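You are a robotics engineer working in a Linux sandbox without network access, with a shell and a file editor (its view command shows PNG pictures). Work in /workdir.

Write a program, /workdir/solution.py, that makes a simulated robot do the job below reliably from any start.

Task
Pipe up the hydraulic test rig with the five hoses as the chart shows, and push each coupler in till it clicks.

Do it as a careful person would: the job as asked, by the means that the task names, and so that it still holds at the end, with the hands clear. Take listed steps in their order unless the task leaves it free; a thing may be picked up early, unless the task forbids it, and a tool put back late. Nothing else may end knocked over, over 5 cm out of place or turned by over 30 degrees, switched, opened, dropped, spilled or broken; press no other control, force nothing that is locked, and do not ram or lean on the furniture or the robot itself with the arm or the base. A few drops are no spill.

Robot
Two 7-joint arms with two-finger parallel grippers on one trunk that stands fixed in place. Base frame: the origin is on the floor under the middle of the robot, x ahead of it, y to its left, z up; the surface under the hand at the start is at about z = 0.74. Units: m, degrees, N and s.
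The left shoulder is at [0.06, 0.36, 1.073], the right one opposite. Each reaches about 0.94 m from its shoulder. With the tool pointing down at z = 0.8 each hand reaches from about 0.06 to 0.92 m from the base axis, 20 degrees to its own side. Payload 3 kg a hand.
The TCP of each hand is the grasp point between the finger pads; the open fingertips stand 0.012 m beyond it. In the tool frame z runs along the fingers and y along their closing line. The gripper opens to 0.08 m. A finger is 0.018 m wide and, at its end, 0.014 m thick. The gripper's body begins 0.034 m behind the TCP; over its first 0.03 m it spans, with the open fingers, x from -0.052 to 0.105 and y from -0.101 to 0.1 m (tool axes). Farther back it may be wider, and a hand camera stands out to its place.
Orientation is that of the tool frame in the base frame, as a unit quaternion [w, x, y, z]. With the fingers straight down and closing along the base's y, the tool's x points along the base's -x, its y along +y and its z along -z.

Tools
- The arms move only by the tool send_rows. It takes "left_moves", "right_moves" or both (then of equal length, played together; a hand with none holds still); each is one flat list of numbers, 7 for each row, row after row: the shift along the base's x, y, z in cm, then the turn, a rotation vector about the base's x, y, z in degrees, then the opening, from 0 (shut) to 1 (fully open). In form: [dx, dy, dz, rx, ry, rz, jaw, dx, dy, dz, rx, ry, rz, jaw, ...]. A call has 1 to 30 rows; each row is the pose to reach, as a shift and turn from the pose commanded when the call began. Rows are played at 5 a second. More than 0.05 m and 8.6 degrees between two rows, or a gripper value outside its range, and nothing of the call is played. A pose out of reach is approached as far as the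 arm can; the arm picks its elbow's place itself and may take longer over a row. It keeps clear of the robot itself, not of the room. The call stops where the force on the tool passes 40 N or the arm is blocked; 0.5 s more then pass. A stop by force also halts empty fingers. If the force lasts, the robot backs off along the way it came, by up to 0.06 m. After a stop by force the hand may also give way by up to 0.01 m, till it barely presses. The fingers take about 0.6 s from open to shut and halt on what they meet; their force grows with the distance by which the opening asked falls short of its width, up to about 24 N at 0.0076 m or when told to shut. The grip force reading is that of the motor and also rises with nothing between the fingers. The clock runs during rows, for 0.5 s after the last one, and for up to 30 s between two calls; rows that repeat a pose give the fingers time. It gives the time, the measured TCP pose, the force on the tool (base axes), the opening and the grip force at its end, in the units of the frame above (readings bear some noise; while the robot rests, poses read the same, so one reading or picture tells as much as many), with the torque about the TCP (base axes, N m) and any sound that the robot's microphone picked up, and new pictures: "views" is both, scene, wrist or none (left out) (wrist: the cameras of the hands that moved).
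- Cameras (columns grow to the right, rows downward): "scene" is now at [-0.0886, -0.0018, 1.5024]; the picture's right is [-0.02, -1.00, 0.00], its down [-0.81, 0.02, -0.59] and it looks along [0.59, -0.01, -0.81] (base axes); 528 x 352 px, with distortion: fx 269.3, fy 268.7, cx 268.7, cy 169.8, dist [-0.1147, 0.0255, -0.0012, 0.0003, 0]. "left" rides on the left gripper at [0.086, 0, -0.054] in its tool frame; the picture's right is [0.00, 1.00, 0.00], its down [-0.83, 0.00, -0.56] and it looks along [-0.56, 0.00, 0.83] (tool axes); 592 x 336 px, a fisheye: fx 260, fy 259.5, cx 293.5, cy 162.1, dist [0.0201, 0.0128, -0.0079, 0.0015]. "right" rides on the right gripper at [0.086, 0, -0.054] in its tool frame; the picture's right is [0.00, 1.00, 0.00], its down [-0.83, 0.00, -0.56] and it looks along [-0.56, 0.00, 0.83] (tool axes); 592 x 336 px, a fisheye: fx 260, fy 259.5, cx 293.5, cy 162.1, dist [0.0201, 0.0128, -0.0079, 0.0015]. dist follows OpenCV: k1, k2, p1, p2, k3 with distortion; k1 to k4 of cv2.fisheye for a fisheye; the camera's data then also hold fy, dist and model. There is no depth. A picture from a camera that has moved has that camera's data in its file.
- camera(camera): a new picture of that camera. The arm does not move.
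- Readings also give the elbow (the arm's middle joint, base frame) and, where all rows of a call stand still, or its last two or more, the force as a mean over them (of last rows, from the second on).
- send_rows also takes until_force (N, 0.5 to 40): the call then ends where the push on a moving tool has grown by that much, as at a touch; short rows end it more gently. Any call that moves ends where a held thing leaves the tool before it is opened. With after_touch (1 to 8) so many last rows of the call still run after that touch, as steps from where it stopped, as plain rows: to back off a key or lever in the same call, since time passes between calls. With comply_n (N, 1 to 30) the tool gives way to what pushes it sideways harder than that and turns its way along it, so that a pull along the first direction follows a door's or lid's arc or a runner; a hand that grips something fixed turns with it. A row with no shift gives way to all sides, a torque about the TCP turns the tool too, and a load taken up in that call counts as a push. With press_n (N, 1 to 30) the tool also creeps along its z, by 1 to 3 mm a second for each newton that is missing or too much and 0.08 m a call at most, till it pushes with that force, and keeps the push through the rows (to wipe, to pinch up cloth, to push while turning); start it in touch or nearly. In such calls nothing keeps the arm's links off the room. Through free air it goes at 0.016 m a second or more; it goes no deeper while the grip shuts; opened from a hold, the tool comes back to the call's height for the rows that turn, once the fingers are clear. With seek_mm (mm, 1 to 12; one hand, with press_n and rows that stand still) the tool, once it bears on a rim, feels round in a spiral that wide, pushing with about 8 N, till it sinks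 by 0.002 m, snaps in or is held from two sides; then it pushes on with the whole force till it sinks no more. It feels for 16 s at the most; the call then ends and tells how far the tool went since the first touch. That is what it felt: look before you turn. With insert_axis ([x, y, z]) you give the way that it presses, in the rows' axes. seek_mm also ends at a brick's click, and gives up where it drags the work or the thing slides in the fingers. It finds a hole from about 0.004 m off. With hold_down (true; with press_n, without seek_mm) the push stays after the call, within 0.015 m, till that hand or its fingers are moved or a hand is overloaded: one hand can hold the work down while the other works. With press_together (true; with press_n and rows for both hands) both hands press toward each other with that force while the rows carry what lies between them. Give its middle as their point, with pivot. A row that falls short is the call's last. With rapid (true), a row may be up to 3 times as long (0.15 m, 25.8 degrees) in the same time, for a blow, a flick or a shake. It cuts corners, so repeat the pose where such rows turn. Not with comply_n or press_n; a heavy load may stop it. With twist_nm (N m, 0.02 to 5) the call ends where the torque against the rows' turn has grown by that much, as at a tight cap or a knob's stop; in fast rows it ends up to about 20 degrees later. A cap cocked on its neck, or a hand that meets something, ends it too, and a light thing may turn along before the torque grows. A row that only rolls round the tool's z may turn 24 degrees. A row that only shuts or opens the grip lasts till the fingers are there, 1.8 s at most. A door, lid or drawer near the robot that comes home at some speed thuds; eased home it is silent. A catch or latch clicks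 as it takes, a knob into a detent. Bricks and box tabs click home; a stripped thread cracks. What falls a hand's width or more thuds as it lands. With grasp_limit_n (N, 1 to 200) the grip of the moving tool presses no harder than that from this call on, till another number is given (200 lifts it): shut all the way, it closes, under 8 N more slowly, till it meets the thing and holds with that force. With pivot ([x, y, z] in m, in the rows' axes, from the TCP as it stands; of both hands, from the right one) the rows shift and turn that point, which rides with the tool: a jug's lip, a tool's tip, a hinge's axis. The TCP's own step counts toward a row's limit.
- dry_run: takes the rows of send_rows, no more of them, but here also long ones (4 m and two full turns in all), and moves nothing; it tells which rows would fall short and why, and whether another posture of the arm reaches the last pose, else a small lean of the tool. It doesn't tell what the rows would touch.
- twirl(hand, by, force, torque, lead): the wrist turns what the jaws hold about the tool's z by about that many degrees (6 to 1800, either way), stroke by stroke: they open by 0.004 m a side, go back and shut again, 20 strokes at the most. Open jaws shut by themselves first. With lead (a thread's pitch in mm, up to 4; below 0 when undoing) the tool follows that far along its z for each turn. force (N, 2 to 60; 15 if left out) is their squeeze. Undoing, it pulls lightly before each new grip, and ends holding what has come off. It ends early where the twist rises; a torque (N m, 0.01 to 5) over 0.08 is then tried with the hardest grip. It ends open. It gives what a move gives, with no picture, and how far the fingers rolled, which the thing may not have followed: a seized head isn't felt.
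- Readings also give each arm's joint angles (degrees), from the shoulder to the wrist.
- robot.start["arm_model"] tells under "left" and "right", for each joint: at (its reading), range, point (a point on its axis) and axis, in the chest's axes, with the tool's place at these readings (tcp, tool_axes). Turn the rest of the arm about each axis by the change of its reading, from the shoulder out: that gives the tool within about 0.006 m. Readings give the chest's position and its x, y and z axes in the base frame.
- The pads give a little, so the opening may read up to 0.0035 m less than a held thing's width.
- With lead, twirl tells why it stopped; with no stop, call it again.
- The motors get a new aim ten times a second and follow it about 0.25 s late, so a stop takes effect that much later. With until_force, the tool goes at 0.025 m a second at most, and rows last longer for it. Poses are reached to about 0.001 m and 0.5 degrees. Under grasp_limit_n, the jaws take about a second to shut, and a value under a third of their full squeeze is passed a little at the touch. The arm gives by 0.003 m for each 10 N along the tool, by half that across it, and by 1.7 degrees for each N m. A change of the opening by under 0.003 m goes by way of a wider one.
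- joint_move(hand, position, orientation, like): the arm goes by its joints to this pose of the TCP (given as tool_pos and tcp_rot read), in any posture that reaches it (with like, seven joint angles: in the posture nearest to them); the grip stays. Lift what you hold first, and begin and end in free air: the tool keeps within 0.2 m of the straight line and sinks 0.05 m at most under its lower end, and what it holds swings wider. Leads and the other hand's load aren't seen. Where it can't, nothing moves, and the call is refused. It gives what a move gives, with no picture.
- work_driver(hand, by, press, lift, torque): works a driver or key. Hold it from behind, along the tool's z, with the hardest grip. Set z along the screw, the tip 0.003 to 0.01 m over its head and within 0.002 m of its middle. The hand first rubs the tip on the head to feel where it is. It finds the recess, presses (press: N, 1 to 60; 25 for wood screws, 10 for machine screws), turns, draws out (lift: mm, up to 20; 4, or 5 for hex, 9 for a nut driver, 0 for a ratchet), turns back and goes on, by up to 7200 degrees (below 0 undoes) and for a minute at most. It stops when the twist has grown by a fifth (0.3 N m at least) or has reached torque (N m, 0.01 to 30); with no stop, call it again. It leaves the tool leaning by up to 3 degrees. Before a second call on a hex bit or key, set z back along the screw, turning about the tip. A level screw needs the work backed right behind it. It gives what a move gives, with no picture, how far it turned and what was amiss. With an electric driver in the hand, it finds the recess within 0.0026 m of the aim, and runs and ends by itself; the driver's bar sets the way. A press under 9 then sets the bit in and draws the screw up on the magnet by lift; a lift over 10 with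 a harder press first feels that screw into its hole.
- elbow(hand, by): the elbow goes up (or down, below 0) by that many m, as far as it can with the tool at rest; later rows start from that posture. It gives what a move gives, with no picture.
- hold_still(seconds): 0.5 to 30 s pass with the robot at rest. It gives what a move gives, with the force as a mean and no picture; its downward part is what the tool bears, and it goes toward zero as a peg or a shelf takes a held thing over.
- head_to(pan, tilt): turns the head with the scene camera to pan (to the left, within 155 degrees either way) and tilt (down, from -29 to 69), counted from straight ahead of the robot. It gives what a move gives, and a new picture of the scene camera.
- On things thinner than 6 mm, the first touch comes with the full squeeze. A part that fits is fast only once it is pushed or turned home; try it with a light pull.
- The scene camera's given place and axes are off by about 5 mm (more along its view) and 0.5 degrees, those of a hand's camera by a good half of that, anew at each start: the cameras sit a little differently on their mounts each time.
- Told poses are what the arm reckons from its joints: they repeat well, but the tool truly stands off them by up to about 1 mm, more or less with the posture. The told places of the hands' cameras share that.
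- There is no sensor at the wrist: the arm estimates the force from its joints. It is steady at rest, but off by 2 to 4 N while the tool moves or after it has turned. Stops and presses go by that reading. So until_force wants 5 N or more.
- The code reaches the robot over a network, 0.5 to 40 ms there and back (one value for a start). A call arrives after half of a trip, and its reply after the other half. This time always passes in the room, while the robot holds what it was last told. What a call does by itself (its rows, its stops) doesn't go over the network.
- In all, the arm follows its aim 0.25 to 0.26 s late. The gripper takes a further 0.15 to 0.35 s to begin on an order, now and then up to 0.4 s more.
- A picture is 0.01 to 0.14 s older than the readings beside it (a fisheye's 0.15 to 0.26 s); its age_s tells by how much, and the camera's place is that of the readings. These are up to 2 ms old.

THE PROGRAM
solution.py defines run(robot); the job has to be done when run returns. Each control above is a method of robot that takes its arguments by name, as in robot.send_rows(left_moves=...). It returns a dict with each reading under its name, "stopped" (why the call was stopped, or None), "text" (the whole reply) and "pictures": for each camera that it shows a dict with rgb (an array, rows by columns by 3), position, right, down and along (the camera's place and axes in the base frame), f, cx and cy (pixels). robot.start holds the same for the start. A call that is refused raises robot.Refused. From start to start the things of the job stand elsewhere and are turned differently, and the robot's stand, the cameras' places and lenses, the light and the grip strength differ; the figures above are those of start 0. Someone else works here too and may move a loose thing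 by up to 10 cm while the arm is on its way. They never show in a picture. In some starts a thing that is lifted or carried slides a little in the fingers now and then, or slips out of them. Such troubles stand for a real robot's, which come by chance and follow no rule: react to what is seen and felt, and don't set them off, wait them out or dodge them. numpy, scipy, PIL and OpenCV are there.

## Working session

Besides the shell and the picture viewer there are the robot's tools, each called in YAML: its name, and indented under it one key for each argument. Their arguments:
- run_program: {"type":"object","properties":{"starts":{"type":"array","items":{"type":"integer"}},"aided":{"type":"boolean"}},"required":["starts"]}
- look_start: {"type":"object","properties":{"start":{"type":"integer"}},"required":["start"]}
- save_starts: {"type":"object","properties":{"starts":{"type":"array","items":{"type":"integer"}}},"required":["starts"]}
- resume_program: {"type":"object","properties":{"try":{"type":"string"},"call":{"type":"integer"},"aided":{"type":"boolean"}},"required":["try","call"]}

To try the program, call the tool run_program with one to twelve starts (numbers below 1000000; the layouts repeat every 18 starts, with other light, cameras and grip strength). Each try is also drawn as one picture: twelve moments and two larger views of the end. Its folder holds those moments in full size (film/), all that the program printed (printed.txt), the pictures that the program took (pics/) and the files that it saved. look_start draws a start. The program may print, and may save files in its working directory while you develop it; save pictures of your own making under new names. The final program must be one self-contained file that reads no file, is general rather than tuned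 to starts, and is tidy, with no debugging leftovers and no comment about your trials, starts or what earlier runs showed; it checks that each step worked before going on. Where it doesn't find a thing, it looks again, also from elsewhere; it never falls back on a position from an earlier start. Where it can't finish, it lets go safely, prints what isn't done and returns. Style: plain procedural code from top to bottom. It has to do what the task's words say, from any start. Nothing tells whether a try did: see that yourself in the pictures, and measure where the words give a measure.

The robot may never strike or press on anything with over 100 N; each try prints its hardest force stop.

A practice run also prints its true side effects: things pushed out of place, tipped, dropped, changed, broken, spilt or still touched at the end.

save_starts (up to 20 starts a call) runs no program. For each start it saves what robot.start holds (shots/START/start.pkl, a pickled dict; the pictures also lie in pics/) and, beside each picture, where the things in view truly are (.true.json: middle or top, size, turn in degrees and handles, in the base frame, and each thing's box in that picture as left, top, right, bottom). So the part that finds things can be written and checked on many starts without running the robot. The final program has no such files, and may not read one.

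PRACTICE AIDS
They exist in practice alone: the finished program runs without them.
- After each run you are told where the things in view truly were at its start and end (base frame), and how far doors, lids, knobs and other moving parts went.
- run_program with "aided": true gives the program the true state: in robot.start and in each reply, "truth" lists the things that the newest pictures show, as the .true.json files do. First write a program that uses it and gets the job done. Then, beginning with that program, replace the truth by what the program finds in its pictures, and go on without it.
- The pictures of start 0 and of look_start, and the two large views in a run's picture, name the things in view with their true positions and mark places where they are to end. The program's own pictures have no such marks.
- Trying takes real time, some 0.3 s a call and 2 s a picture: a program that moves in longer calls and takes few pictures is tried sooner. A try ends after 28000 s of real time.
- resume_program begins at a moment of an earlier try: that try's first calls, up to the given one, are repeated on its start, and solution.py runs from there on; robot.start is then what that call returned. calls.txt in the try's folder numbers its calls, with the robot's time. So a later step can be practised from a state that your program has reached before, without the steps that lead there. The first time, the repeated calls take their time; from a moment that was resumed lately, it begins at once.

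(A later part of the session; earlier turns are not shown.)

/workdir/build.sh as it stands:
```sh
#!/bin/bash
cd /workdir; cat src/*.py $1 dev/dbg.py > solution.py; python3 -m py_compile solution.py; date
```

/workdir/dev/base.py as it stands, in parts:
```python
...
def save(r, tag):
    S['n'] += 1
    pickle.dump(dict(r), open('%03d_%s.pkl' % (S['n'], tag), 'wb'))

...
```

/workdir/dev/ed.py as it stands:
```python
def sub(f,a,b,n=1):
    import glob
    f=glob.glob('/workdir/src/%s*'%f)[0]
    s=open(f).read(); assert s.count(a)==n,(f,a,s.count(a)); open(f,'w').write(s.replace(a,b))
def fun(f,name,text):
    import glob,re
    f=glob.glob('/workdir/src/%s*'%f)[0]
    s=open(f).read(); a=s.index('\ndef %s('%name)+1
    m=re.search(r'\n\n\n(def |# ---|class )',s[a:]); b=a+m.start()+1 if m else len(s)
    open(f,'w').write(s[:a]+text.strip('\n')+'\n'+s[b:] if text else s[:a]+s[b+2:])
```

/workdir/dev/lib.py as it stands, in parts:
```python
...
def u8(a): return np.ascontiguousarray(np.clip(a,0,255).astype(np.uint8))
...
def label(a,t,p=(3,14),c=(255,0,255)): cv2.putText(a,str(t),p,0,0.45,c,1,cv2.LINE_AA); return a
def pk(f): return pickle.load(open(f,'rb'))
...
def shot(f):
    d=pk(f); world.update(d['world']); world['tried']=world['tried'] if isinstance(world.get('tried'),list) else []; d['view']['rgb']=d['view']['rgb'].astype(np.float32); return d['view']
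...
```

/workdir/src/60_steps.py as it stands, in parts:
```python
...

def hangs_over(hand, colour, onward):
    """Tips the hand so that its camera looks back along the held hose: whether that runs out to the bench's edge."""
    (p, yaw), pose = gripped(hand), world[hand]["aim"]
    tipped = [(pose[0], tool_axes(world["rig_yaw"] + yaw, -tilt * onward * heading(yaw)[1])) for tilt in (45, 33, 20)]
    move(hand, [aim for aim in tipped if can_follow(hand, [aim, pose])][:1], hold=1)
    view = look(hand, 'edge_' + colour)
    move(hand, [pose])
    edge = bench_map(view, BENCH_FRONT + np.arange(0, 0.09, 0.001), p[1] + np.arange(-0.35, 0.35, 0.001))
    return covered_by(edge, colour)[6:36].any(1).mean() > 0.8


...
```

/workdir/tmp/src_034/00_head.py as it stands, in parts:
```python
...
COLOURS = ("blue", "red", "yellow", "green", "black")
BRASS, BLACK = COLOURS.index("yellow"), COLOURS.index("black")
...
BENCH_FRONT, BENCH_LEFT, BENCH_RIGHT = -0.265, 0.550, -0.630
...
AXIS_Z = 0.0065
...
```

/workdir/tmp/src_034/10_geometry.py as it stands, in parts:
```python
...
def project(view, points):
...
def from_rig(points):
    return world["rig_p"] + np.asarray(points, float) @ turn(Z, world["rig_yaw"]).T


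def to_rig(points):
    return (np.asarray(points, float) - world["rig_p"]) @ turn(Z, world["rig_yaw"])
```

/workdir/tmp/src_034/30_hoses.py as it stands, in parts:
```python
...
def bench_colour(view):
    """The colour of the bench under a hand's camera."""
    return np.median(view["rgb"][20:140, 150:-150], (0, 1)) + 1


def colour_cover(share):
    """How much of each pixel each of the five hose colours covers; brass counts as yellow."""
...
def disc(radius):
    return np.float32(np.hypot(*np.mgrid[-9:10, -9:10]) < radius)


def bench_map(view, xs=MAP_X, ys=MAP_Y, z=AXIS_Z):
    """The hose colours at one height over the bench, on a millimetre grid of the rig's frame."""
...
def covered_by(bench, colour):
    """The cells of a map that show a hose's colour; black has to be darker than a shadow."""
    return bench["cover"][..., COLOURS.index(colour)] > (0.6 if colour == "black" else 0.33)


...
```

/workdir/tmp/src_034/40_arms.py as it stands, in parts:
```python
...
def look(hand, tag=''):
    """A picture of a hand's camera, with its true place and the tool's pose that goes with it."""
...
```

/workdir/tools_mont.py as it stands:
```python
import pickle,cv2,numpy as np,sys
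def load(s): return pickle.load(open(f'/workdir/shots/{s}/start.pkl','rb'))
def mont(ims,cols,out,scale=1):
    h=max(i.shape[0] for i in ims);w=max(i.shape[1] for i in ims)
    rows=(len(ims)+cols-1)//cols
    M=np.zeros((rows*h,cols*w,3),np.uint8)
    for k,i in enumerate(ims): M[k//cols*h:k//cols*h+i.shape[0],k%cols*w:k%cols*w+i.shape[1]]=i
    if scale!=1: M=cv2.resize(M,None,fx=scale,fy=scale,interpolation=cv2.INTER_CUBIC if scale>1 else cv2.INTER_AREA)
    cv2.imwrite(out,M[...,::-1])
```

```bash
cd /workdir && cat dev/dbg.py dev/lib.py dev/ed.py dev/fuzz.py; cat src/40_arms.py
```

```text
# ---- development only
import pickle as _pk, time as _time, traceback as _tb
_n = [0]
def dbg(*a):
    with open('log.txt', 'a') as f:
        print('[%.0f c%d]' % (world.get('_t', 0), world.get('_calls', 0)), *a, file=f)
def dbg_save(tag, view, hand, **more):
    _n[0] += 1
    w = {k: v for k, v in world.items() if k not in ('robot', 'views', 'map')}
    _pk.dump(dict(view=dict(view, rgb=view['rgb'].astype(np.uint8)), hand=hand, world=w, **more), open('%03d_%s.pkl' % (_n[0], tag), 'wb'))
    dbg('pic', _n[0], tag, hand)
class Rec:
    def __init__(s, r): s.r = r; s.start = r.start; s.Refused = r.Refused
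    def __getattr__(s, name):
        def call(**k):
            r = getattr(s.r, name)(**k)
            world['_t'] = r.get('time_s', world.get('_t', 0)); world['_calls'] = world.get('_calls', 0) + 1
            if 'truth' in r: world['_truth'] = r['truth']
            if name in ('send_rows', 'joint_move'):
                h = k.get('hand') or ('left' if 'left_moves' in k else 'right')
                extra = [l for l in r['text'].split('\n') if not l.startswith(('left_', 'right_', 'chest', 'head p', 'time_s', 'left joints', 'right joints', 'stop'))]
                p = (1000 * to_rig(r[h + '_tool_pos'])).round(1).tolist() if 'rig_p' in world else r[h + '_tool_pos']
                dbg('   .', name[:5], h[0], p, 'F', r[h + '_force'], 'w', r[h + '_grip_width'], r[h + '_gripper_force'], 'q', *np.round(r[h + '_joint angles']).astype(int).tolist(), ('STOP ' + r['stopped'][:150]) if r['stopped'] else '', *extra)
            return r
        return call
np.set_printoptions(suppress=True, linewidth=200)
_run = run
def run(robot):
    try:
        _run(Rec(robot))
    except Exception:
        dbg('CRASH', _tb.format_exc())

import glob,pickle,json,time,sys,os
for _f in sorted(glob.glob('/workdir/src/*.py')): exec(compile(open(_f).read(),_f,'exec'))
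from tools_mont import mont,load
def u8(a): return np.ascontiguousarray(np.clip(a,0,255).astype(np.uint8))
def zoom(a,s): return cv2.resize(u8(a),None,fx=s,fy=s,interpolation=cv2.INTER_CUBIC)
def label(a,t,p=(3,14),c=(255,0,255)): cv2.putText(a,str(t),p,0,0.45,c,1,cv2.LINE_AA); return a
def pk(f): return pickle.load(open(f,'rb'))
np.set_printoptions(suppress=True,linewidth=200)
def dbg(*a):
    if os.environ.get('V'): print(*a)
def dbg_save(*a,**k): pass
def shot(f):
    d=pk(f); world.update(d['world']); world['tried']=world['tried'] if isinstance(world.get('tried'),list) else []; d['view']['rgb']=d['view']['rgb'].astype(np.float32); return d['view']
def files(run,pat='*'): return [f for f in sorted(glob.glob('/workdir/runs/%03d_*/%s.pkl'%(int(run),pat))) if os.path.getsize(f)>5e5]
PAL=np.array([(40,80,255),(255,30,30),(240,200,0),(20,170,40),(0,0,0)],float)
def draw_bench(b,s=1):
    c=b['cover']; im=255*(1-c.sum(-1,keepdims=True).clip(0,1))+c@PAL
    im=u8(im[::-1,::-1]); H,W=im.shape[:2]; im=zoom(im,s)
    def px(p): q=(np.array(p[:2])-b['corner'])*1000; return (int((W-.5-q[1])*s),int((H-.5-q[0])*s))
    for e in b.get('ends',[]):
        cv2.arrowedLine(im,px(e['p']),px(e['p']+0.04*heading(e['yaw'])),(255,0,255),1,cv2.LINE_AA); label(im,'%s %.1f'%(e['colour'][:3],e['score']),px(e['p']+[0.014,0.02,0]))
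        for t in e.get('trail',[]): cv2.circle(im,px(t),1,(0,255,255),-1)
    return im
def draw_fit(v,p,R,s=3,half=(55,65),txt=''):
    c=project(v,p).astype(int); x0,y0=c[0]-half[0],c[1]-half[1]
    im=np.pad(v['rgb'],((200,200),(200,200),(0,0)))[y0+200:y0+200+2*half[1],x0+200:x0+200+2*half[0]]
    im=zoom(255*(im/255)**0.75,s)
    for e in coupler_outline((v['p']-p)@R)[0]:
        for q in project(v,p+e@R.T): cv2.circle(im,tuple((((q-[x0,y0]+.5)*s-.5)*16).astype(int).tolist()),12,(255,0,255),-1,cv2.LINE_AA,4)
    return label(im,txt,c=(0,255,255))
def state(run,n):
    fs=[glob.glob('/workdir/runs/%s/%03d_*.pkl'%(run,k))[0] for k in (n,n+1)]
    return map_hoses([shot(f) for f in fs])
def end_of(b,c,i=0): return [e for e in b['ends'] if e['colour']==c][i]
def trace(hand,way):
    q=postures_for(hand,*way[0]); Q=[q]; R=[posture_room(hand,q)]
    if len(q)==0: print('no posture'); return
    for a,b in zip(way,way[1:]):
        r=np.full(len(q),99.)
        for p,Rr in poses_along([a,b],.04,15):
            q,l=joints_toward(hand,q,p,Rr,2); r=np.minimum(r,np.where(l<.02,posture_room(hand,q),-1))
        Q.append(q);R.append(r)
    k=np.min(R,0).argmax()
    for q,r in zip(Q,R): print('     ',q[k].round(),r[k].round())
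def sub(f,a,b,n=1):
    import glob
    f=glob.glob('/workdir/src/%s*'%f)[0]
    s=open(f).read(); assert s.count(a)==n,(f,a,s.count(a)); open(f,'w').write(s.replace(a,b))
def fun(f,name,text):
    import glob,re
    f=glob.glob('/workdir/src/%s*'%f)[0]
    s=open(f).read(); a=s.index('\ndef %s('%name)+1
    m=re.search(r'\n\n\n(def |# ---|class )',s[a:]); b=a+m.start()+1 if m else len(s)
    open(f,'w').write(s[:a]+text.strip('\n')+'\n'+s[b:] if text else s[:a]+s[b+2:])


_plan_next = plan_next
_rng = [None, 0]
def plan_next(bench):
    if _rng[0] is None: _rng[0] = np.random.default_rng(int(world['rig_p'][0] * 1e7) % 100000)
    r = _rng[0]; loose = [e for e in bench['ends'] if e['colour'] not in begun()]
    half = [c for c in begun() if ports_of(c, False)]
    if loose and not half and _rng[1] < 3 * (len(begun()) + 1):
        for _ in range(3):
            end = loose[r.integers(len(loose))]; others = other_hoses(bench, end['colour']); kmin = int(r.choice([0, 0, 9, 13, 17, 21]))
            g = relay_grips; globals()['relay_grips'] = lambda e, o: [x for x in g(e, o) if x[2] >= kmin]
            plan = plan_relay(dict(end, under=crossing_over(bench, end)), others); globals()['relay_grips'] = g
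            if plan['cost'] < 22:
                _rng[1] += 1; dbg('FUZZ', kmin)
                return dict(plan, end=end, others=others)
    return _plan_next(bench)


# ---------------------------------------------------------------- the arms' kinematics

def shoulder(hand):
    return world["chest"] + world["arm_model"][hand]["point"][0]


def joint_frames(hand, q):
    """For a batch of joint angles: the TCP, the tool's axes and each joint's point and axis."""
    model = world["arm_model"][hand]
    spin, shift = np.tile(np.eye(3), (len(q), 1, 1)), np.tile(world["chest"], (len(q), 1))
    points, axes = [], []
    for k, (point, axis) in enumerate(zip(np.array(model["point"]), unit(model["axis"]))):
        points.append(spin @ point + shift)
        axes.append(spin @ axis)
        angle = np.radians(q[:, k] - model["at"][k])[:, None, None]
        cross = np.array([[0, -axis[2], axis[1]], [axis[2], 0, -axis[0]], [-axis[1], axis[0], 0]])
        spin = spin @ (np.eye(3) + np.sin(angle) * cross + (1 - np.cos(angle)) * (cross @ cross))
        shift = points[-1] - spin @ point
    return (spin @ np.array(model["tcp"]) + shift, spin @ np.array(model["tool_axes"]).T,
            np.stack(points, 1), np.stack(axes, 1))


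def joints_toward(hand, q, p, R, rounds):
    """Least joint motion toward a pose, as the robot moves; gives the joints and what is left over."""
    for _ in range(rounds):
        tcp, tool, points, axes = joint_frames(hand, q)
        jacobian = np.concatenate([np.cross(axes, tcp[:, None] - points), axes], 2)
        error = np.c_[p - tcp, 0.5 * np.cross(tool, R, axis=-2).sum(-1)]
        square = jacobian.transpose(0, 2, 1) @ jacobian + 1e-4 * np.eye(6)
        step = np.degrees(jacobian @ np.linalg.solve(square, error[..., None]))[..., 0]
        q = q + step * np.minimum(1, 25 / (np.abs(step).max(1, keepdims=True) + 1e-9))
        left_over = norm(error * [1, 1, 1, 0.2, 0.2, 0.2])
        if left_over.max() < 0.02 / rounds:
            break
    return q, left_over


def arm_balls(hand, q):
    """Balls that cover the arm from the elbow to the fingers: their middles and radii."""
    tcp, tool, points, axes = joint_frames(hand, q)
    inward = -1 if hand == "left" else 1
    elbow, wrist, back = points[:, 3], points[:, 5], -tool[:, :, 2]
    up_arm = -axes[:, 4] * inward
    balls = [(elbow + 0.06 * axes[:, 3], 0.068), (elbow - 0.06 * axes[:, 3], 0.068), (wrist + 0.28 * up_arm, 0.065),
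             (wrist + 0.14 * up_arm + 0.04 * inward * axes[:, 5], 0.08), (wrist, 0.062),
             (wrist + 0.08 * inward * axes[:, 5], 0.058), (tcp + 0.24 * back, 0.06), (tcp + 0.14 * back, 0.075),
             (tcp + 0.07 * back + 0.07 * tool[:, :, 1], 0.045), (tcp + 0.07 * back - 0.07 * tool[:, :, 1], 0.045),
             (tcp + 0.06 * back + 0.09 * tool[:, :, 0], 0.025), (tcp + 0.06 * back, 0.056), (tcp + 0.01 * back, 0.03)]
    return np.stack([middle for middle, _ in balls], 1), np.array([radius for _, radius in balls])


def hand_gap(p, R, opening=None, plugged=()):
    """The hand's least distance from the rig, the chart and plugged couplers; given an opening, with its fingers."""
    boxes = list(HAND_BOXES)
    if opening is not None:
        boxes.append((-0.009, 0.009, -opening / 2 - 0.014, opening / 2 + 0.014, -0.035, FINGERTIP))
    points = np.concatenate([np.stack(np.meshgrid(*[np.linspace(lo, hi, 2 + int((hi - lo) / 0.012)) for lo, hi in
                                                    np.reshape(box, (3, 2))]), -1).reshape(-1, 3) for box in boxes])
    couplers = [(-0.036, 0.0, y - 0.008, y + 0.008, 0.0, z + 0.007) for _, y, z in PORTS[list(plugged)]]
    return float(gap_to_boxes(to_rig(p + points @ R.T), np.array([*RIG_BOXES, *BACK_BOXES, *couplers])).min())


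def finger_gap(pose, opening=GAPE):
    """The same for the hand with its fingers, among the couplers that are plugged by now."""
    return hand_gap(*pose, opening, world["plugged"])


def posture_room(hand, q):
    """How far postures stay from the joints' ends, the wall and the arm's own foot, in degrees; 2 mm count as one."""
    ends = np.array(world["arm_model"][hand]["range"])
    room = np.minimum(q - ends[:, 0], ends[:, 1] - q).min(1)
    middles, radii = arm_balls(hand, q)
    wall = (to_rig(middles)[..., 1] - radii).min(1) - BENCH_RIGHT
    foot = (norm((middles - shoulder(hand))[:, 6:, :2]) - radii[6:]).min(1) - 0.095
    return np.minimum.reduce([room, q[:, 3] - 35, 4 + wall / 0.002, 4 + foot / 0.002])


def postures_for(hand, p, R):
    """Joint angles that reach a pose, with the elbow in various places."""
    inward = -1 if hand == "left" else 1
    swing = inward * yaw_of(p - shoulder(hand))
    spin = wrap(swing - inward * yaw_of(-R[:, 0]) + 45) - 45
    seeds = [[swing + lean, 15, -lean, 125, wrist, 30, spin + lap - wrist] for lap in (-360, 0, 360)
             for lean in (-40, -20, 0, 20, 40, 60) for wrist in (-80, -40, 0, 40, 80)
             if -240 < spin + lap - wrist < 150]
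    q, left_over = joints_toward(hand, np.array(seeds, float), p, R, 12)
    return q[(left_over < 0.002) & (posture_room(hand, q) > 4)]


def poses_along(path, step, step_deg):
    """The poses after the first of a path, in steps no longer than given."""
    poses = []
    for (p0, R0), (p1, R1) in zip(path, path[1:]):
        spin = Rot.from_matrix(R1 @ R0.T).as_rotvec()
        count = max(1, int(np.ceil(max(norm(p1 - p0) / step, np.degrees(norm(spin)) / step_deg))))
        parts = np.arange(1, count + 1)[:, None] / count
        poses += zip(p0 + parts * (p1 - p0), Rot.from_rotvec(parts * spin).as_matrix() @ R0)
    return poses


def rehearse(hand, q, path):
    """Where postures end that follow a path, and at what cost; infinite if they cannot."""
    first, q, room, travel = q, q.copy(), np.full(len(q), 90.0), np.zeros(len(q))
    for p, R in poses_along(path, 0.04, 15):
        going = room > 4
        if not going.any():
            break
        moved, left_over = joints_toward(hand, q[going], p, R, 4)
        room[going] = np.minimum(room[going], np.where(left_over < 0.015, posture_room(hand, moved), -1))
        stride = np.abs(moved - q[going]).max(1)
        travel[going] += stride + 10 * np.maximum(stride - 30, 0)
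        q[going] = moved
    cost = (np.maximum(20 - room, 0) / 10) ** 2 + travel / 400 + np.abs(np.c_[first, q][:, [2, 4, 9, 11]]).sum(1) / 400
    return q, np.where(room > 4, cost, np.inf)


def can_follow(hand, way):
    """Whether the arm gets along a way from where it is now."""
    return rehearse(hand, world[hand]["q"][None], [world[hand]["aim"]] + way)[1][0] < np.inf


def best_posture(hand, path):
    """The posture at a path's start that follows it most easily, and its cost."""
    postures = postures_for(hand, *path[0])
    if len(postures) == 0:
        return None, np.inf
    costs = rehearse(hand, postures, path)[1]
    return postures[costs.argmin()], float(costs.min())


# ---------------------------------------------------------------- moving and looking

def take_readings(reply):
    for hand in HANDS:
        if hand + "_tool_pos" in reply:
            w, x, y, z = reply[hand + "_tcp_rot"]
            world[hand].update(p=np.array(reply[hand + "_tool_pos"], float), R=Rot.from_quat([x, y, z, w]).as_matrix(),
                               q=np.array(reply[hand + "_joint angles"], float), width=reply[hand + "_grip_width"],
                               force=np.array(reply[hand + "_force"], float))
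    return reply


def move(hand, path=(), opening=None, speed=0.2, hold=0, **options):
    """Plays a path of (position, axes) poses; gives the last reply."""
    arm = world[hand]
    if opening is not None:
        arm.update(opening=opening, holds=False)
    poses = poses_along([arm["aim"]] + list(path), speed / 5, 8.0)
    poses += [poses[-1] if poses else arm["aim"]] * hold
    while True:
        batch, poses = poses[:22], poses[22:]
        p0, R0 = arm["aim"]
        rows = [np.r_[100 * (p - p0), Rot.from_matrix(R @ R0.T).as_rotvec(degrees=True), arm["opening"] / 0.08]
                for p, R in batch]
        try:
            reply = take_readings(world["robot"].send_rows(**{hand + "_moves": np.ravel(rows).tolist()}, **options))
        except world["robot"].Refused as refusal:
            return dict(stopped=f"refused: {refusal}", text="")
        if not reply["stopped"] and norm(arm["p"] - batch[-1][0]) > 0.012:
            reply = dict(reply, stopped="it fell short")
        if not reply["stopped"]:
            arm["aim"] = batch[-1]
        elif touched(reply):
            line = poses_along([arm["aim"]] + batch, 0.0002, 1.0)
            arm["aim"] = min(line, key=lambda pose: norm(pose[0] - arm["p"]))
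        else:
            arm["aim"] = (arm["p"], arm["R"])
        if reply["stopped"] or not poses:
            return reply


def touched(reply):
    return "as much as was asked" in (reply["stopped"] or "")


def glide(hand, path, **options):
    """A move that is meant to meet nothing."""
    reply = move(hand, path, **options)
    if reply["stopped"]:
        raise Failed(f"the {hand} hand: {reply['stopped'].split(';')[0]}")


def set_fingers(hand, opening):
    """Opens or shuts the fingers; a stop by force halts them, so they then get a second go."""
    if move(hand, opening=opening, hold=4)["stopped"]:
        move(hand, hold=4)


def shifted(hand, shift):
    p, R = world[hand]["aim"]
    return [(p + shift, R)]


def by_joints(hand, p, R, q):
    """Goes by the joints to a pose, in the posture q; false if the robot finds no way there."""
    arm, (x, y, z, w) = world[hand], Rot.from_matrix(R).as_quat().tolist()
    try:
        reply = world["robot"].joint_move(hand=hand, position=p.tolist(), orientation=[w, x, y, z], like=q.tolist())
    except world["robot"].Refused:
        dbg('NOTE refused', hand, to_rig(p).round(3), q.round())
        return False
    take_readings(reply)
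    arm["aim"] = (arm["p"], arm["R"])
    if reply["stopped"] or norm(arm["p"] - p) > 0.01:
        raise Failed(f"the {hand} arm was stopped: {reply['stopped']}")
    arm["aim"] = (p, R)
    return True


def swing(hand, p, R, q=None):
    """Goes through free air to a pose, in the posture q; from higher up if the direct way is not clear."""
    arm = world[hand]
    if q is None:
        q, _ = best_posture(hand, [(p, R), (p, R)])
    if q is None:
        raise Failed(f"the {hand} arm does not reach {p.round(2)}")
    if np.abs(q - arm["q"]).max() < 8 and norm(arm["p"] - p) < 0.003 and np.abs(arm["R"] - R).max() < 0.02:
        return
    passed = zip(*joint_frames(hand, np.linspace(arm["q"], q, 16)[1:-1])[:2])
    clear = all(hand_gap(*pose, 0.04) > 0.025 and pose[0][2] > TABLE_Z + 0.09 for pose in passed)
    if clear and by_joints(hand, p, R, q):
        return
    ends = np.array(world["arm_model"][hand]["range"])
    high = np.clip(joints_toward(hand, q[None], p + 0.13 * Z, R, 6)[0], ends[:, 0] + 10, ends[:, 1] - 10)
    if not by_joints(hand, *[part[0] for part in joint_frames(hand, high)[:2]], high[0]):
        raise Failed(f"the {hand} arm has no way to {p.round(2)}")
    if not by_joints(hand, p, R, q):
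        glide(hand, [(p, R)])


def rig_pose(x, y, z, yaw=0.0, tilt=0.0, roll=0.0):
    return from_rig([x, y, z]), tool_axes(world["rig_yaw"] + yaw, tilt, roll)


def look(hand, tag=''):
    """A picture of a hand's camera, with its true place and the tool's pose that goes with it."""
    arm, view = world[hand], as_view(world["robot"].camera(camera=hand)["pictures"][hand])
    tool = view["R"] @ CAMERA_R.T
    view.update(tool_R=tool, tool_p=view["p"] - tool @ CAMERA_P, width=arm["width"])
    if arm["mount"] is None and arm["width"] > 0.07:
        arm["mount"] = find_mount(view, arm["width"])
    dbg_save(tag, view if arm["mount"] is None else remounted(view, arm["mount"]), hand)
    return view if arm["mount"] is None else remounted(view, arm["mount"])
```

```bash
cd /workdir && cat > dev/eg.py <<'EOF'
exec(open('/workdir/dev/lib.py').read())
ims=[]
for f in sorted(glob.glob('/workdir/runs/05[3-9]*/*edge*.pkl')+glob.glob('/workdir/runs/06*/*edge*.pkl')):
    d=pk(f); v=shot(f); colour=f.split('_')[-1][:-4]; hand=d['hand']
    y=to_rig(v['tool_p'])[1]
    edge=bench_map(v,BENCH_FRONT+np.arange(0,0.09,0.001),y+np.arange(-.35,.35,.001))
    c=covered_by(edge,colour)[6:36]
    if c.any(1).mean()>0.5:
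        cols=np.flatnonzero(c.any(0))
        rng=np.median(edge['range'][6:36][c])
        print(len(ims),f[14:],'%.2f'%c.any(1).mean(),'width med %d max %d'%(np.median(c.sum(1)),c.sum(1).max()),'y',cols.min()-350,cols.max()-350,'range %.2f'%rng,'cam',to_rig(v['p']).round(3),'tcp',to_rig(v['tool_p']).round(3))
        im=u8(v['rgb'])
        pts=np.argwhere(c); P=np.c_[edge['corner']+(pts+[6,0])/1000,np.full(len(pts),AXIS_Z)]
        for q in project(v,from_rig(P))[::3]: cv2.circle(im,tuple(q.astype(int).tolist()),0,(255,0,255),-1)
        ims.append(label(cv2.resize(im,None,fx=.6,fy=.6,interpolation=cv2.INTER_AREA),len(ims)))
while len(ims)%4: ims.append(ims[0]*0)
from PIL import Image
Image.fromarray(np.vstack([np.hstack(ims[i:i+4]) for i in range(0,len(ims),4)])).save('/workdir/tmp/a.png')
EOF
cd dev && python3 eg.py 2>&1 | tail -40 || true
```

```text
0 054_start13/015_edge_yellow.pkl 0.63 width med 6 max 24 y 8 55 range 0.17 cam [-0.127 -0.55   0.065] tcp [-0.159 -0.464  0.029]
1 054_start13/051_edge_black.pkl 0.77 width med 11 max 14 y -85 -32 range 0.07 cam [-0.21  -0.011  0.065] tcp [-0.21   0.081  0.03 ]
2 054_start3/052_edge_red.pkl 0.83 width med 9 max 22 y -88 -38 range 0.07 cam [-0.212  0.228  0.061] tcp [-0.211  0.32   0.029]
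3 056_start6/001_edge_black.pkl 1.00 width med 10 max 19 y -4 50 range 0.21 cam [-0.159 -0.306  0.188] tcp [-0.16  -0.398  0.154]
4 057_start0/039_edge_green.pkl 0.63 width med 11 max 64 y 47 148 range 0.23 cam [-0.2   -0.211  0.119] tcp [-0.209 -0.11   0.094]
5 057_start0/073_edge_blue.pkl 0.53 width med 15 max 50 y 16 82 range 0.21 cam [-0.198 -0.201  0.141] tcp [-0.21  -0.109  0.094]
6 057_start1/015_edge_green.pkl 0.80 width med 57 max 105 y 88 349 range 0.32 cam [-0.188 -0.156  0.074] tcp [-0.185 -0.06   0.099]
7 057_start1/078_edge_red.pkl 1.00 width med 34 max 43 y -350 -198 range 0.40 cam [-0.156  0.424  0.114] tcp [-0.16   0.328  0.139]
8 057_start1/088_edge_red.pkl 0.87 width med 26 max 58 y 100 181 range 0.24 cam [-0.188 -0.197  0.075] tcp [-0.185 -0.101  0.1  ]
9 057_start10/012_edge_black.pkl 1.00 width med 11 max 128 y -347 74 range 0.27 cam [-0.122  0.119  0.077] tcp [-0.159  0.025  0.094]
10 057_start10/063_edge_green.pkl 1.00 width med 33 max 43 y 145 303 range 0.33 cam [-0.12  -0.291  0.098] tcp [-0.158 -0.19   0.095]
11 057_start10/064_edge_green.pkl 1.00 width med 32 max 48 y 141 294 range 0.33 cam [-0.119 -0.292  0.098] tcp [-0.158 -0.19   0.094]
12 057_start10/090_edge_red.pkl 0.97 width med 43 max 55 y 132 294 range 0.35 cam [-0.163 -0.075  0.097] tcp [-0.16   0.025  0.119]
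13 057_start10/091_edge_red.pkl 0.53 width med 4 max 61 y 88 179 range 0.25 cam [-0.163 -0.083  0.073] tcp [-0.16   0.017  0.095]
14 057_start10/100_edge_red.pkl 1.00 width med 15 max 16 y -120 -14 range 0.20 cam [-0.174  0.231  0.193] tcp [-0.161  0.255  0.094]
15 057_start10/101_edge_red.pkl 1.00 width med 18 max 31 y -139 -35 range 0.21 cam [-0.173  0.231  0.192] tcp [-0.161  0.255  0.093]
16 057_start10/102_edge_red.pkl 1.00 width med 19 max 40 y -143 -34 range 0.21 cam [-0.175  0.23   0.193] tcp [-0.161  0.255  0.094]
17 057_start15/015_edge_yellow.pkl 0.73 width med 15 max 34 y 206 277 range 0.37 cam [-0.131 -0.554  0.113] tcp [-0.159 -0.465  0.095]
18 057_start15/069_edge_red.pkl 1.00 width med 17 max 21 y -275 -182 range 0.34 cam [-0.162  0.427  0.095] tcp [-0.16   0.334  0.119]
19 057_start15/073_edge_blue.pkl 1.00 width med 53 max 165 y 107 349 range 0.37 cam [-0.188 -0.19   0.114] tcp [-0.186 -0.095  0.119]
20 057_start15/097_edge_blue.pkl 0.60 width med 1 max 7 y 168 196 range 0.29 cam [-0.13  -0.034  0.074] tcp [-0.159  0.055  0.095]
21 057_start17/015_edge_black.pkl 1.00 width med 10 max 18 y 171 291 range 0.36 cam [-0.123 -0.558  0.119] tcp [-0.158 -0.464  0.095]
22 057_start17/016_edge_black.pkl 1.00 width med 11 max 21 y 172 291 range 0.36 cam [-0.123 -0.558  0.119] tcp [-0.158 -0.464  0.095]
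23 057_start17/017_edge_black.pkl 1.00 width med 11 max 20 y 172 287 range 0.36 cam [-0.122 -0.558  0.12 ] tcp [-0.157 -0.463  0.095]
24 057_start17/074_edge_red.pkl 1.00 width med 50 max 89 y -350 -222 range 0.43 cam [-0.125  0.324  0.074] tcp [-0.158  0.23   0.094]
25 057_start17/075_edge_red.pkl 1.00 width med 67 max 88 y -350 -181 range 0.43 cam [-0.124  0.324  0.073] tcp [-0.158  0.231  0.094]
26 057_start17/076_edge_red.pkl 1.00 width med 60 max 85 y -350 -205 range 0.42 cam [-0.124  0.324  0.074] tcp [-0.158  0.231  0.094]
27 057_start3/036_edge_red.pkl 1.00 width med 125 max 233 y -350 -8 range 0.34 cam [-0.209  0.423  0.113] tcp [-0.21   0.329  0.139]
28 057_start3/062_edge_blue.pkl 1.00 width med 149 max 209 y 20 349 range 0.37 cam [-0.211 -0.188  0.092] tcp [-0.21  -0.094  0.119]
29 057_start3/071_edge_green.pkl 0.60 width med 10 max 23 y 159 189 range 0.27 cam [-0.16  -0.222  0.217] tcp [-0.16  -0.246  0.119]
30 057_start3/089_edge_blue.pkl 0.67 width med 4 max 24 y -225 -153 range 0.30 cam [-0.124  0.438  0.072] tcp [-0.158  0.35   0.095]
```

View /workdir/tmp/a.png

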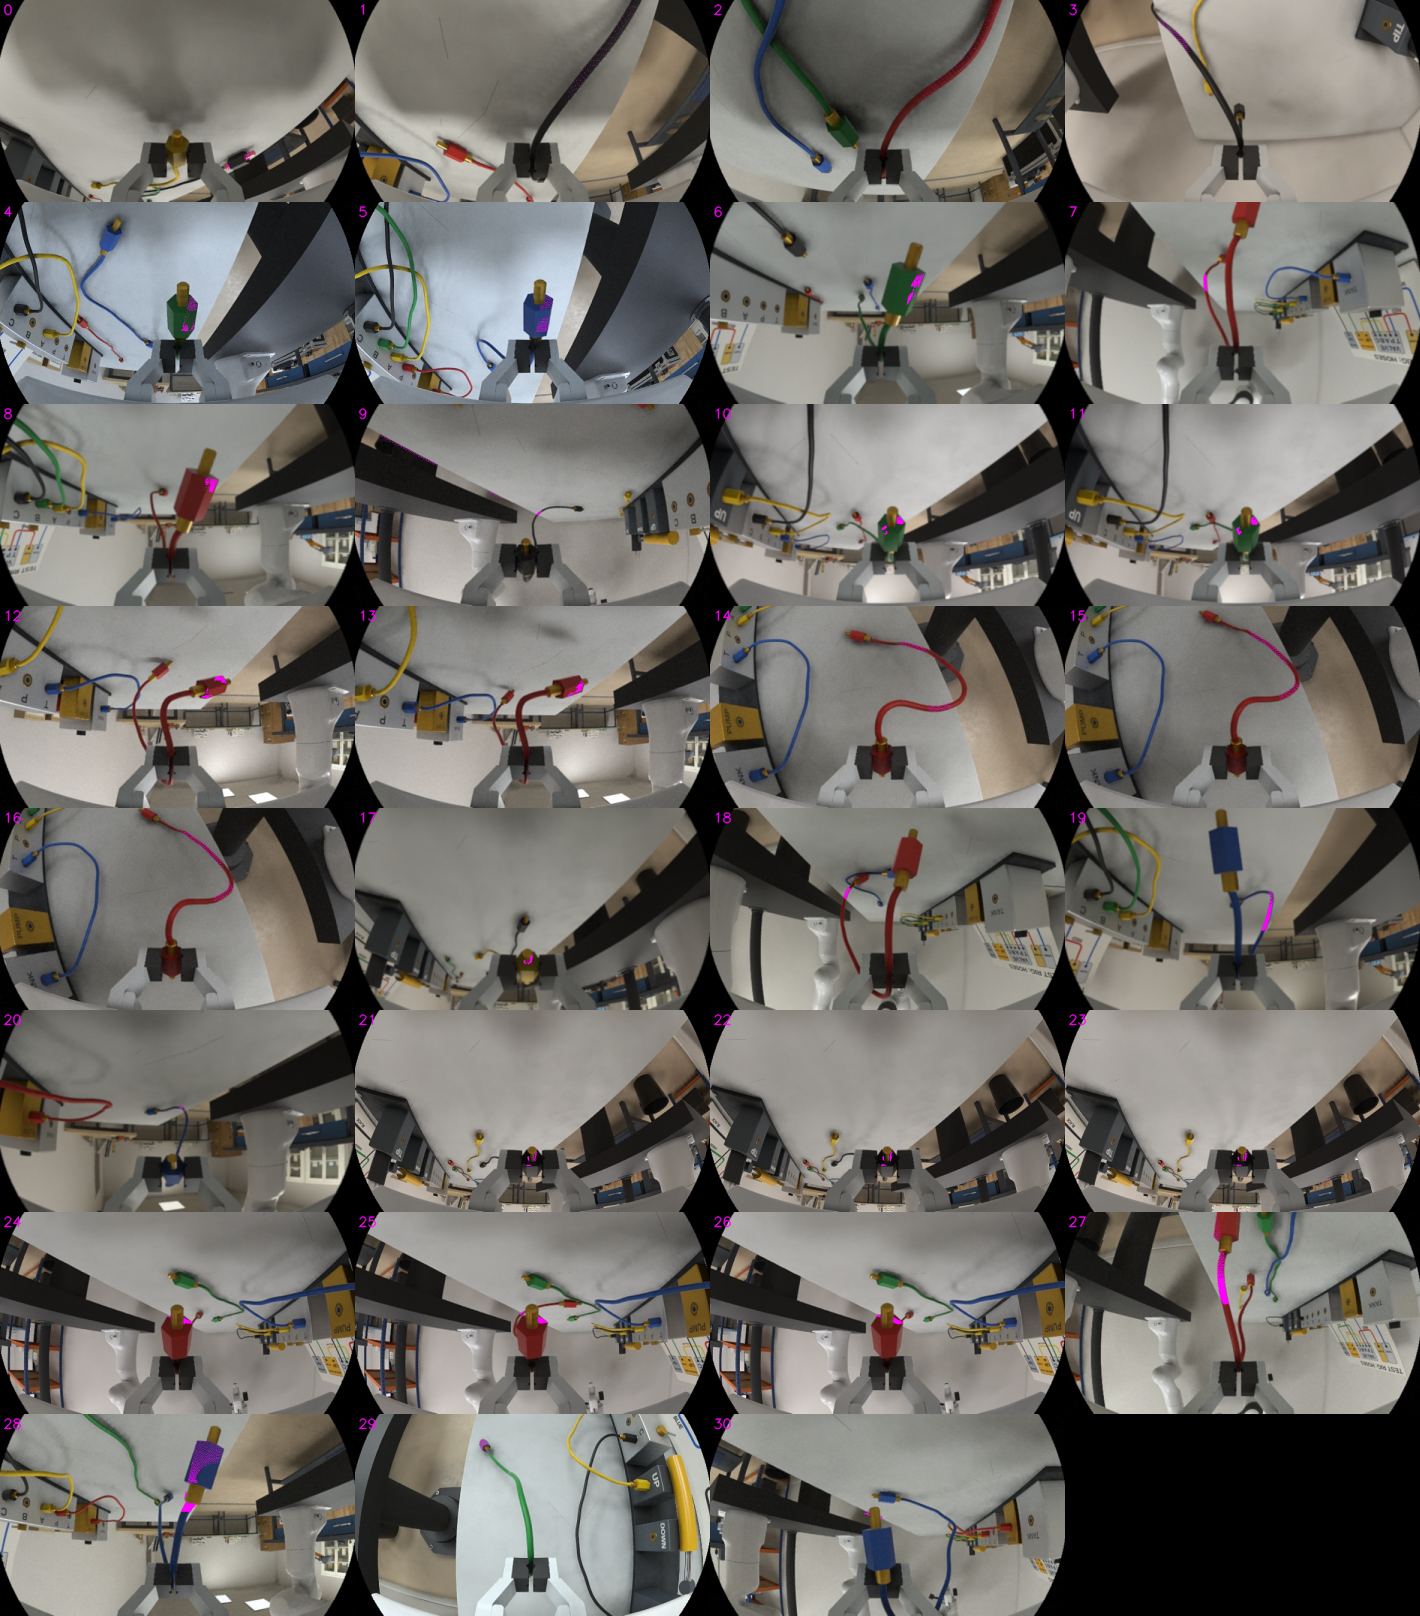

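```bash
cd /workdir && cat > tmp/e.py <<'EOF'
exec(open('/workdir/dev/ed.py').read())
sub('60','''def hangs_over(hand, colour, onward):''','''def without_sleeve(view, colour):
    """The view with the held sleeve painted out; so near the camera, it looks thicker than anything on the bench."""
    ground = bench_colour(view)
    thick = ndimage.binary_opening(colour_cover(view["rgb"] / ground)[..., COLOURS.index(colour)] > 0.2, disc(9.5))
    return dict(view, rgb=np.where(ndimage.binary_dilation(thick, disc(6))[..., None], ground, view["rgb"]))


def hangs_over(hand, colour, onward):''')
sub('60','''    view = look(hand, 'edge_' + colour)
''','''    view = without_sleeve(look(hand, 'edge_' + colour), colour)
''')
EOF
python3 tmp/e.py; sed -i 's/edge=bench_map(v,/edge=bench_map(without_sleeve(v,colour),/' dev/eg.py; cd dev; python3 eg.py | cut -c1-90; cat make_final.py
```

```text
0 054_start13/015_edge_yellow.pkl 0.63 width med 6 max 24 y 8 55 range 0.17 cam [-0.127 -0
1 054_start13/051_edge_black.pkl 0.77 width med 11 max 14 y -85 -32 range 0.07 cam [-0.21 
2 054_start3/052_edge_red.pkl 0.83 width med 9 max 22 y -88 -38 range 0.07 cam [-0.212  0.
3 056_start6/001_edge_black.pkl 1.00 width med 10 max 19 y -4 50 range 0.21 cam [-0.159 -0
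4 057_start1/078_edge_red.pkl 1.00 width med 34 max 43 y -350 -198 range 0.40 cam [-0.156 
5 057_start10/012_edge_black.pkl 1.00 width med 11 max 21 y -347 -180 range 0.43 cam [-0.1
6 057_start10/063_edge_green.pkl 1.00 width med 15 max 25 y 145 186 range 0.31 cam [-0.12 
7 057_start10/064_edge_green.pkl 1.00 width med 16 max 24 y 141 187 range 0.31 cam [-0.119
8 057_start10/100_edge_red.pkl 1.00 width med 15 max 16 y -120 -14 range 0.20 cam [-0.174 
9 057_start10/101_edge_red.pkl 1.00 width med 18 max 31 y -139 -35 range 0.21 cam [-0.173 
10 057_start10/102_edge_red.pkl 1.00 width med 19 max 40 y -143 -34 range 0.21 cam [-0.175
11 057_start15/069_edge_red.pkl 1.00 width med 17 max 21 y -275 -182 range 0.34 cam [-0.16
12 057_start15/073_edge_blue.pkl 1.00 width med 53 max 165 y 107 349 range 0.37 cam [-0.18
13 057_start15/097_edge_blue.pkl 0.60 width med 1 max 7 y 168 196 range 0.29 cam [-0.13  -
14 057_start17/074_edge_red.pkl 0.77 width med 12 max 91 y -350 -222 range 0.41 cam [-0.12
15 057_start17/075_edge_red.pkl 1.00 width med 14 max 57 y -300 -181 range 0.39 cam [-0.12
16 057_start17/076_edge_red.pkl 0.73 width med 11 max 35 y -279 -205 range 0.37 cam [-0.12
17 057_start3/036_edge_red.pkl 1.00 width med 125 max 233 y -350 -46 range 0.35 cam [-0.20
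18 057_start3/062_edge_blue.pkl 1.00 width med 98 max 108 y 172 349 range 0.40 cam [-0.211
19 057_start3/071_edge_green.pkl 0.60 width med 10 max 23 y 159 189 range 0.27 cam [-0.16 
20 057_start3/089_edge_blue.pkl 0.67 width med 4 max 24 y -225 -153 range 0.30 cam [-0.124
import glob,re,ast,sys
s=''.join(open(f).read() for f in sorted(glob.glob('/workdir/src/*.py')))
s=''.join(l for l in s.splitlines(True) if not re.match(r'\s*dbg(_save)?\(',l))
s=s.replace("def look(hand, tag=''):","def look(hand):")
s=re.sub(r", '(close_|held_|tail_)' \+ colour\)",")",s)
s=re.sub(r", '(over|rig|ports|chart)'\)",")",s)
assert 'dbg' not in s and '_n[' not in s and 'truth' not in s and 'open(' not in s
tree=ast.parse(s)
# names that are defined but never read
reads={n.id for n in ast.walk(tree) if isinstance(n,ast.Name) and isinstance(n.ctx,ast.Load)}
for n in tree.body:
    names=[n.name] if isinstance(n,(ast.FunctionDef,ast.ClassDef)) else [a.asname or a.name for a in n.names] if isinstance(n,(ast.Import,ast.ImportFrom)) else [t.id for t in ast.walk(n) if isinstance(t,ast.Name) and isinstance(t.ctx,ast.Store)]
    for k in names:
        if k not in reads and k!='run': print('unused global',k)
for f in tree.body:
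    if isinstance(f,ast.FunctionDef):
        r={n.id for n in ast.walk(f) if isinstance(n,ast.Name) and isinstance(n.ctx,ast.Load)}
        w={n.id for n in ast.walk(f) if isinstance(n,ast.Name) and isinstance(n.ctx,ast.Store)}|{a.arg for a in f.args.args}
        if w-r-{'_'}: print('unused in',f.name,w-r-{'_'})
print('lines',s.count('\n'),'over 120:',sum(len(l)>120 for l in s.splitlines()),'max',max(map(len,s.splitlines())), 'single quotes', [l for l in s.splitlines() if re.search(r"[ (]'[a-z]",l)])
open(sys.argv[1] if len(sys.argv)>1 else '/workdir/solution.py','w').write(s)
```

```bash
cd /workdir && cat > tmp/e.py <<'EOF'
exec(open('/workdir/dev/ed.py').read())
fun('60','without_sleeve','''def without_sleeve(view, colour):
    """The view with the held sleeve painted out; so near the camera, it looks thicker than anything on the bench."""
    ground = bench_colour(view)
    cover = colour_cover(view["rgb"] / ground)[..., [COLOURS.index(colour), BLACK]].max(-1)
    thick = ndimage.binary_dilation(ndimage.binary_opening(cover > 0.2, disc(9.5)), disc(5))
    return dict(view, rgb=np.where(thick[..., None], ground, view["rgb"]))''')
EOF
python3 tmp/e.py; sed -i "s/(close_|held_|tail_)/(close_|held_|tail_|edge_)/" dev/make_final.py; cd dev; sed -i "s/im=u8(v\['rgb'\])/im=u8(without_sleeve(v,colour)['rgb'])/" eg.py; python3 eg.py | cut -c1-90
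```

```text
0 054_start13/051_edge_black.pkl 0.77 width med 11 max 14 y -85 -32 range 0.07 cam [-0.21 
1 054_start3/052_edge_red.pkl 0.80 width med 8 max 19 y -82 -38 range 0.07 cam [-0.212  0.
2 056_start6/001_edge_black.pkl 1.00 width med 10 max 19 y -4 50 range 0.21 cam [-0.159 -0
3 057_start1/078_edge_red.pkl 1.00 width med 35 max 43 y -350 -198 range 0.40 cam [-0.156 
4 057_start10/012_edge_black.pkl 1.00 width med 11 max 25 y -347 -94 range 0.43 cam [-0.12
5 057_start10/063_edge_green.pkl 1.00 width med 15 max 25 y 145 188 range 0.31 cam [-0.12 
6 057_start10/064_edge_green.pkl 1.00 width med 16 max 25 y 141 188 range 0.31 cam [-0.119
7 057_start10/100_edge_red.pkl 1.00 width med 15 max 16 y -120 -14 range 0.20 cam [-0.174 
8 057_start10/101_edge_red.pkl 1.00 width med 18 max 28 y -139 -35 range 0.21 cam [-0.173 
9 057_start10/102_edge_red.pkl 1.00 width med 19 max 40 y -143 -34 range 0.21 cam [-0.175 
10 057_start15/069_edge_red.pkl 0.77 width med 14 max 20 y -251 -182 range 0.33 cam [-0.16
11 057_start15/073_edge_blue.pkl 1.00 width med 53 max 165 y 107 349 range 0.37 cam [-0.18
12 057_start15/097_edge_blue.pkl 0.60 width med 1 max 7 y 168 196 range 0.29 cam [-0.13  -
13 057_start17/074_edge_red.pkl 0.87 width med 16 max 91 y -350 -222 range 0.42 cam [-0.12
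14 057_start17/075_edge_red.pkl 1.00 width med 22 max 87 y -345 -181 range 0.40 cam [-0.12
15 057_start17/076_edge_red.pkl 0.87 width med 14 max 56 y -330 -205 range 0.38 cam [-0.12
16 057_start3/036_edge_red.pkl 1.00 width med 125 max 233 y -350 -42 range 0.35 cam [-0.20
17 057_start3/062_edge_blue.pkl 1.00 width med 98 max 108 y 171 349 range 0.40 cam [-0.211
18 057_start3/071_edge_green.pkl 0.60 width med 10 max 23 y 159 189 range 0.27 cam [-0.16 
```

View /workdir/tmp/a.png

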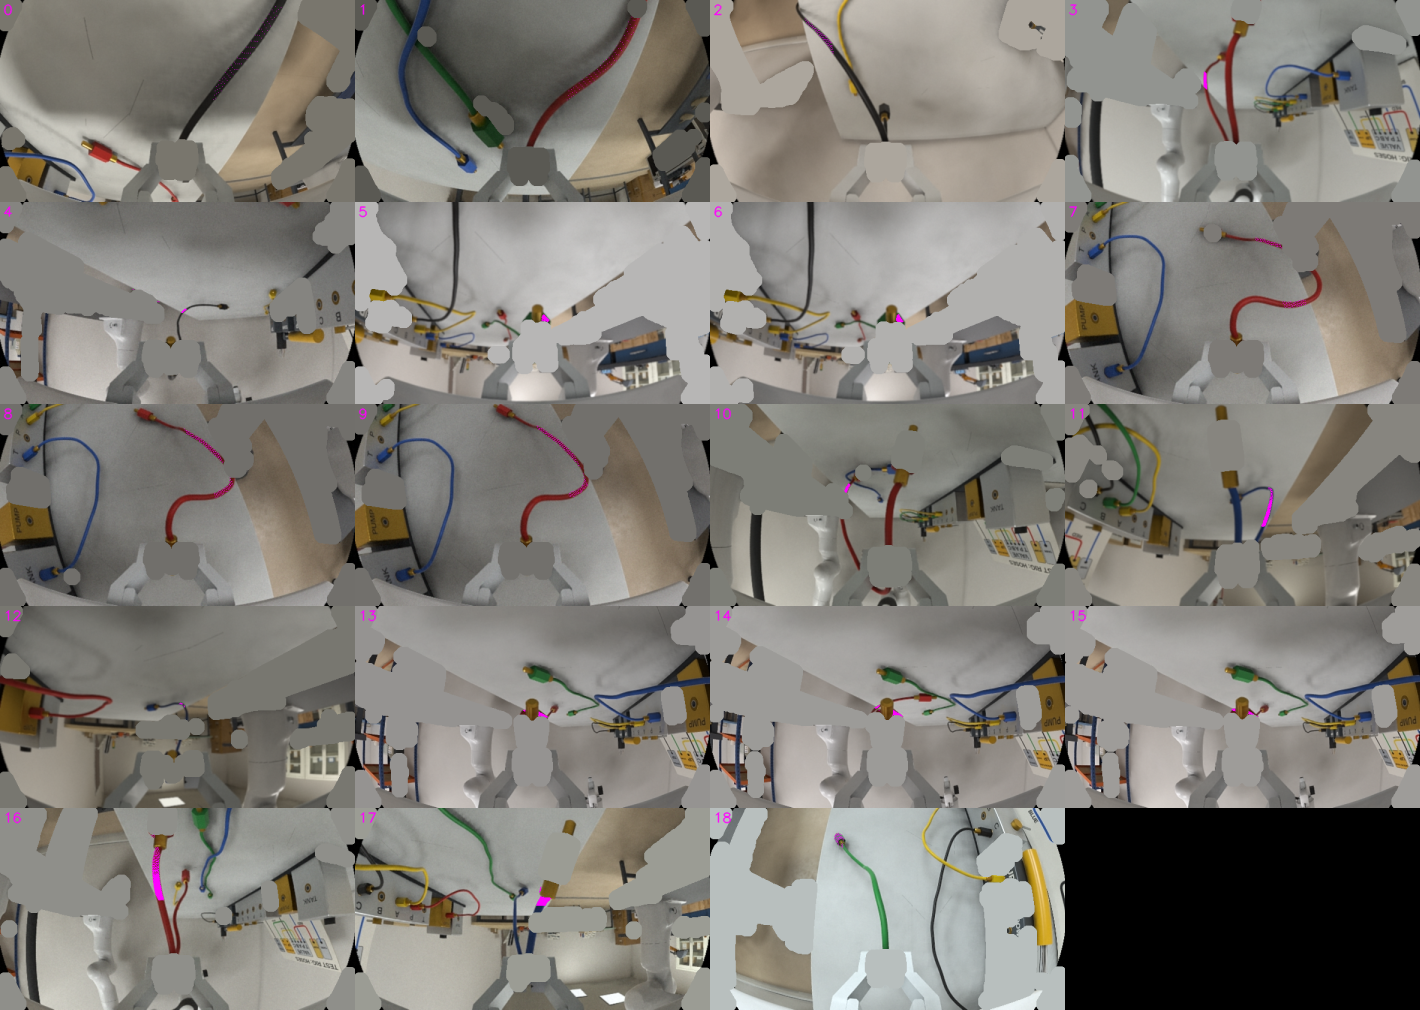

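```bash
cd /workdir && cat > tmp/e.py <<'EOF'
exec(open('/workdir/dev/ed.py').read())
fun('60','without_sleeve','''def without_sleeve(view, colour):
    """The view with the held sleeve painted out; so near the camera, it looks thicker than anything on the bench."""
    ground = bench_colour(view)
    cover = colour_cover(view["rgb"] / ground)[..., [COLOURS.index(colour), BRASS]].max(-1)
    thick = ndimage.binary_dilation(ndimage.binary_opening(cover > 0.3, disc(9.5)), disc(6))
    return dict(view, rgb=np.where(thick[..., None], ground, view["rgb"]))''')
EOF
python3 tmp/e.py; cd dev; python3 eg.py | cut -c1-90
```

```text
0 054_start13/015_edge_yellow.pkl 0.63 width med 6 max 24 y 8 55 range 0.17 cam [-0.127 -0
1 054_start13/051_edge_black.pkl 0.77 width med 11 max 14 y -85 -32 range 0.07 cam [-0.21 
2 054_start3/052_edge_red.pkl 0.83 width med 9 max 22 y -88 -38 range 0.07 cam [-0.212  0.
3 056_start6/001_edge_black.pkl 1.00 width med 10 max 19 y -4 50 range 0.21 cam [-0.159 -0
4 057_start1/078_edge_red.pkl 1.00 width med 34 max 43 y -350 -198 range 0.40 cam [-0.156 
5 057_start10/012_edge_black.pkl 1.00 width med 11 max 54 y -347 -94 range 0.42 cam [-0.12
6 057_start10/063_edge_green.pkl 0.67 width med 3 max 8 y 155 181 range 0.31 cam [-0.12  -
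7 057_start10/100_edge_red.pkl 1.00 width med 15 max 16 y -120 -14 range 0.20 cam [-0.174 
8 057_start10/101_edge_red.pkl 1.00 width med 18 max 31 y -139 -35 range 0.21 cam [-0.173 
9 057_start10/102_edge_red.pkl 1.00 width med 19 max 40 y -143 -34 range 0.21 cam [-0.175 
10 057_start15/069_edge_red.pkl 1.00 width med 17 max 21 y -275 -182 range 0.34 cam [-0.16
11 057_start15/073_edge_blue.pkl 1.00 width med 53 max 165 y 107 349 range 0.37 cam [-0.18
12 057_start15/097_edge_blue.pkl 0.60 width med 1 max 7 y 168 196 range 0.29 cam [-0.13  -
13 057_start3/036_edge_red.pkl 1.00 width med 125 max 233 y -350 -84 range 0.35 cam [-0.20
14 057_start3/062_edge_blue.pkl 0.90 width med 65 max 90 y 260 349 range 0.42 cam [-0.211 
15 057_start3/071_edge_green.pkl 0.60 width med 10 max 23 y 159 189 range 0.27 cam [-0.16 
```

```bash
cd /workdir && python3 dev/make_final.py tmp/final_v2.py && cp -r src tmp/src_058 && ./build.sh
```

```text
lines 1620 over 120: 0 max 120 single quotes []
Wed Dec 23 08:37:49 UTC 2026
```

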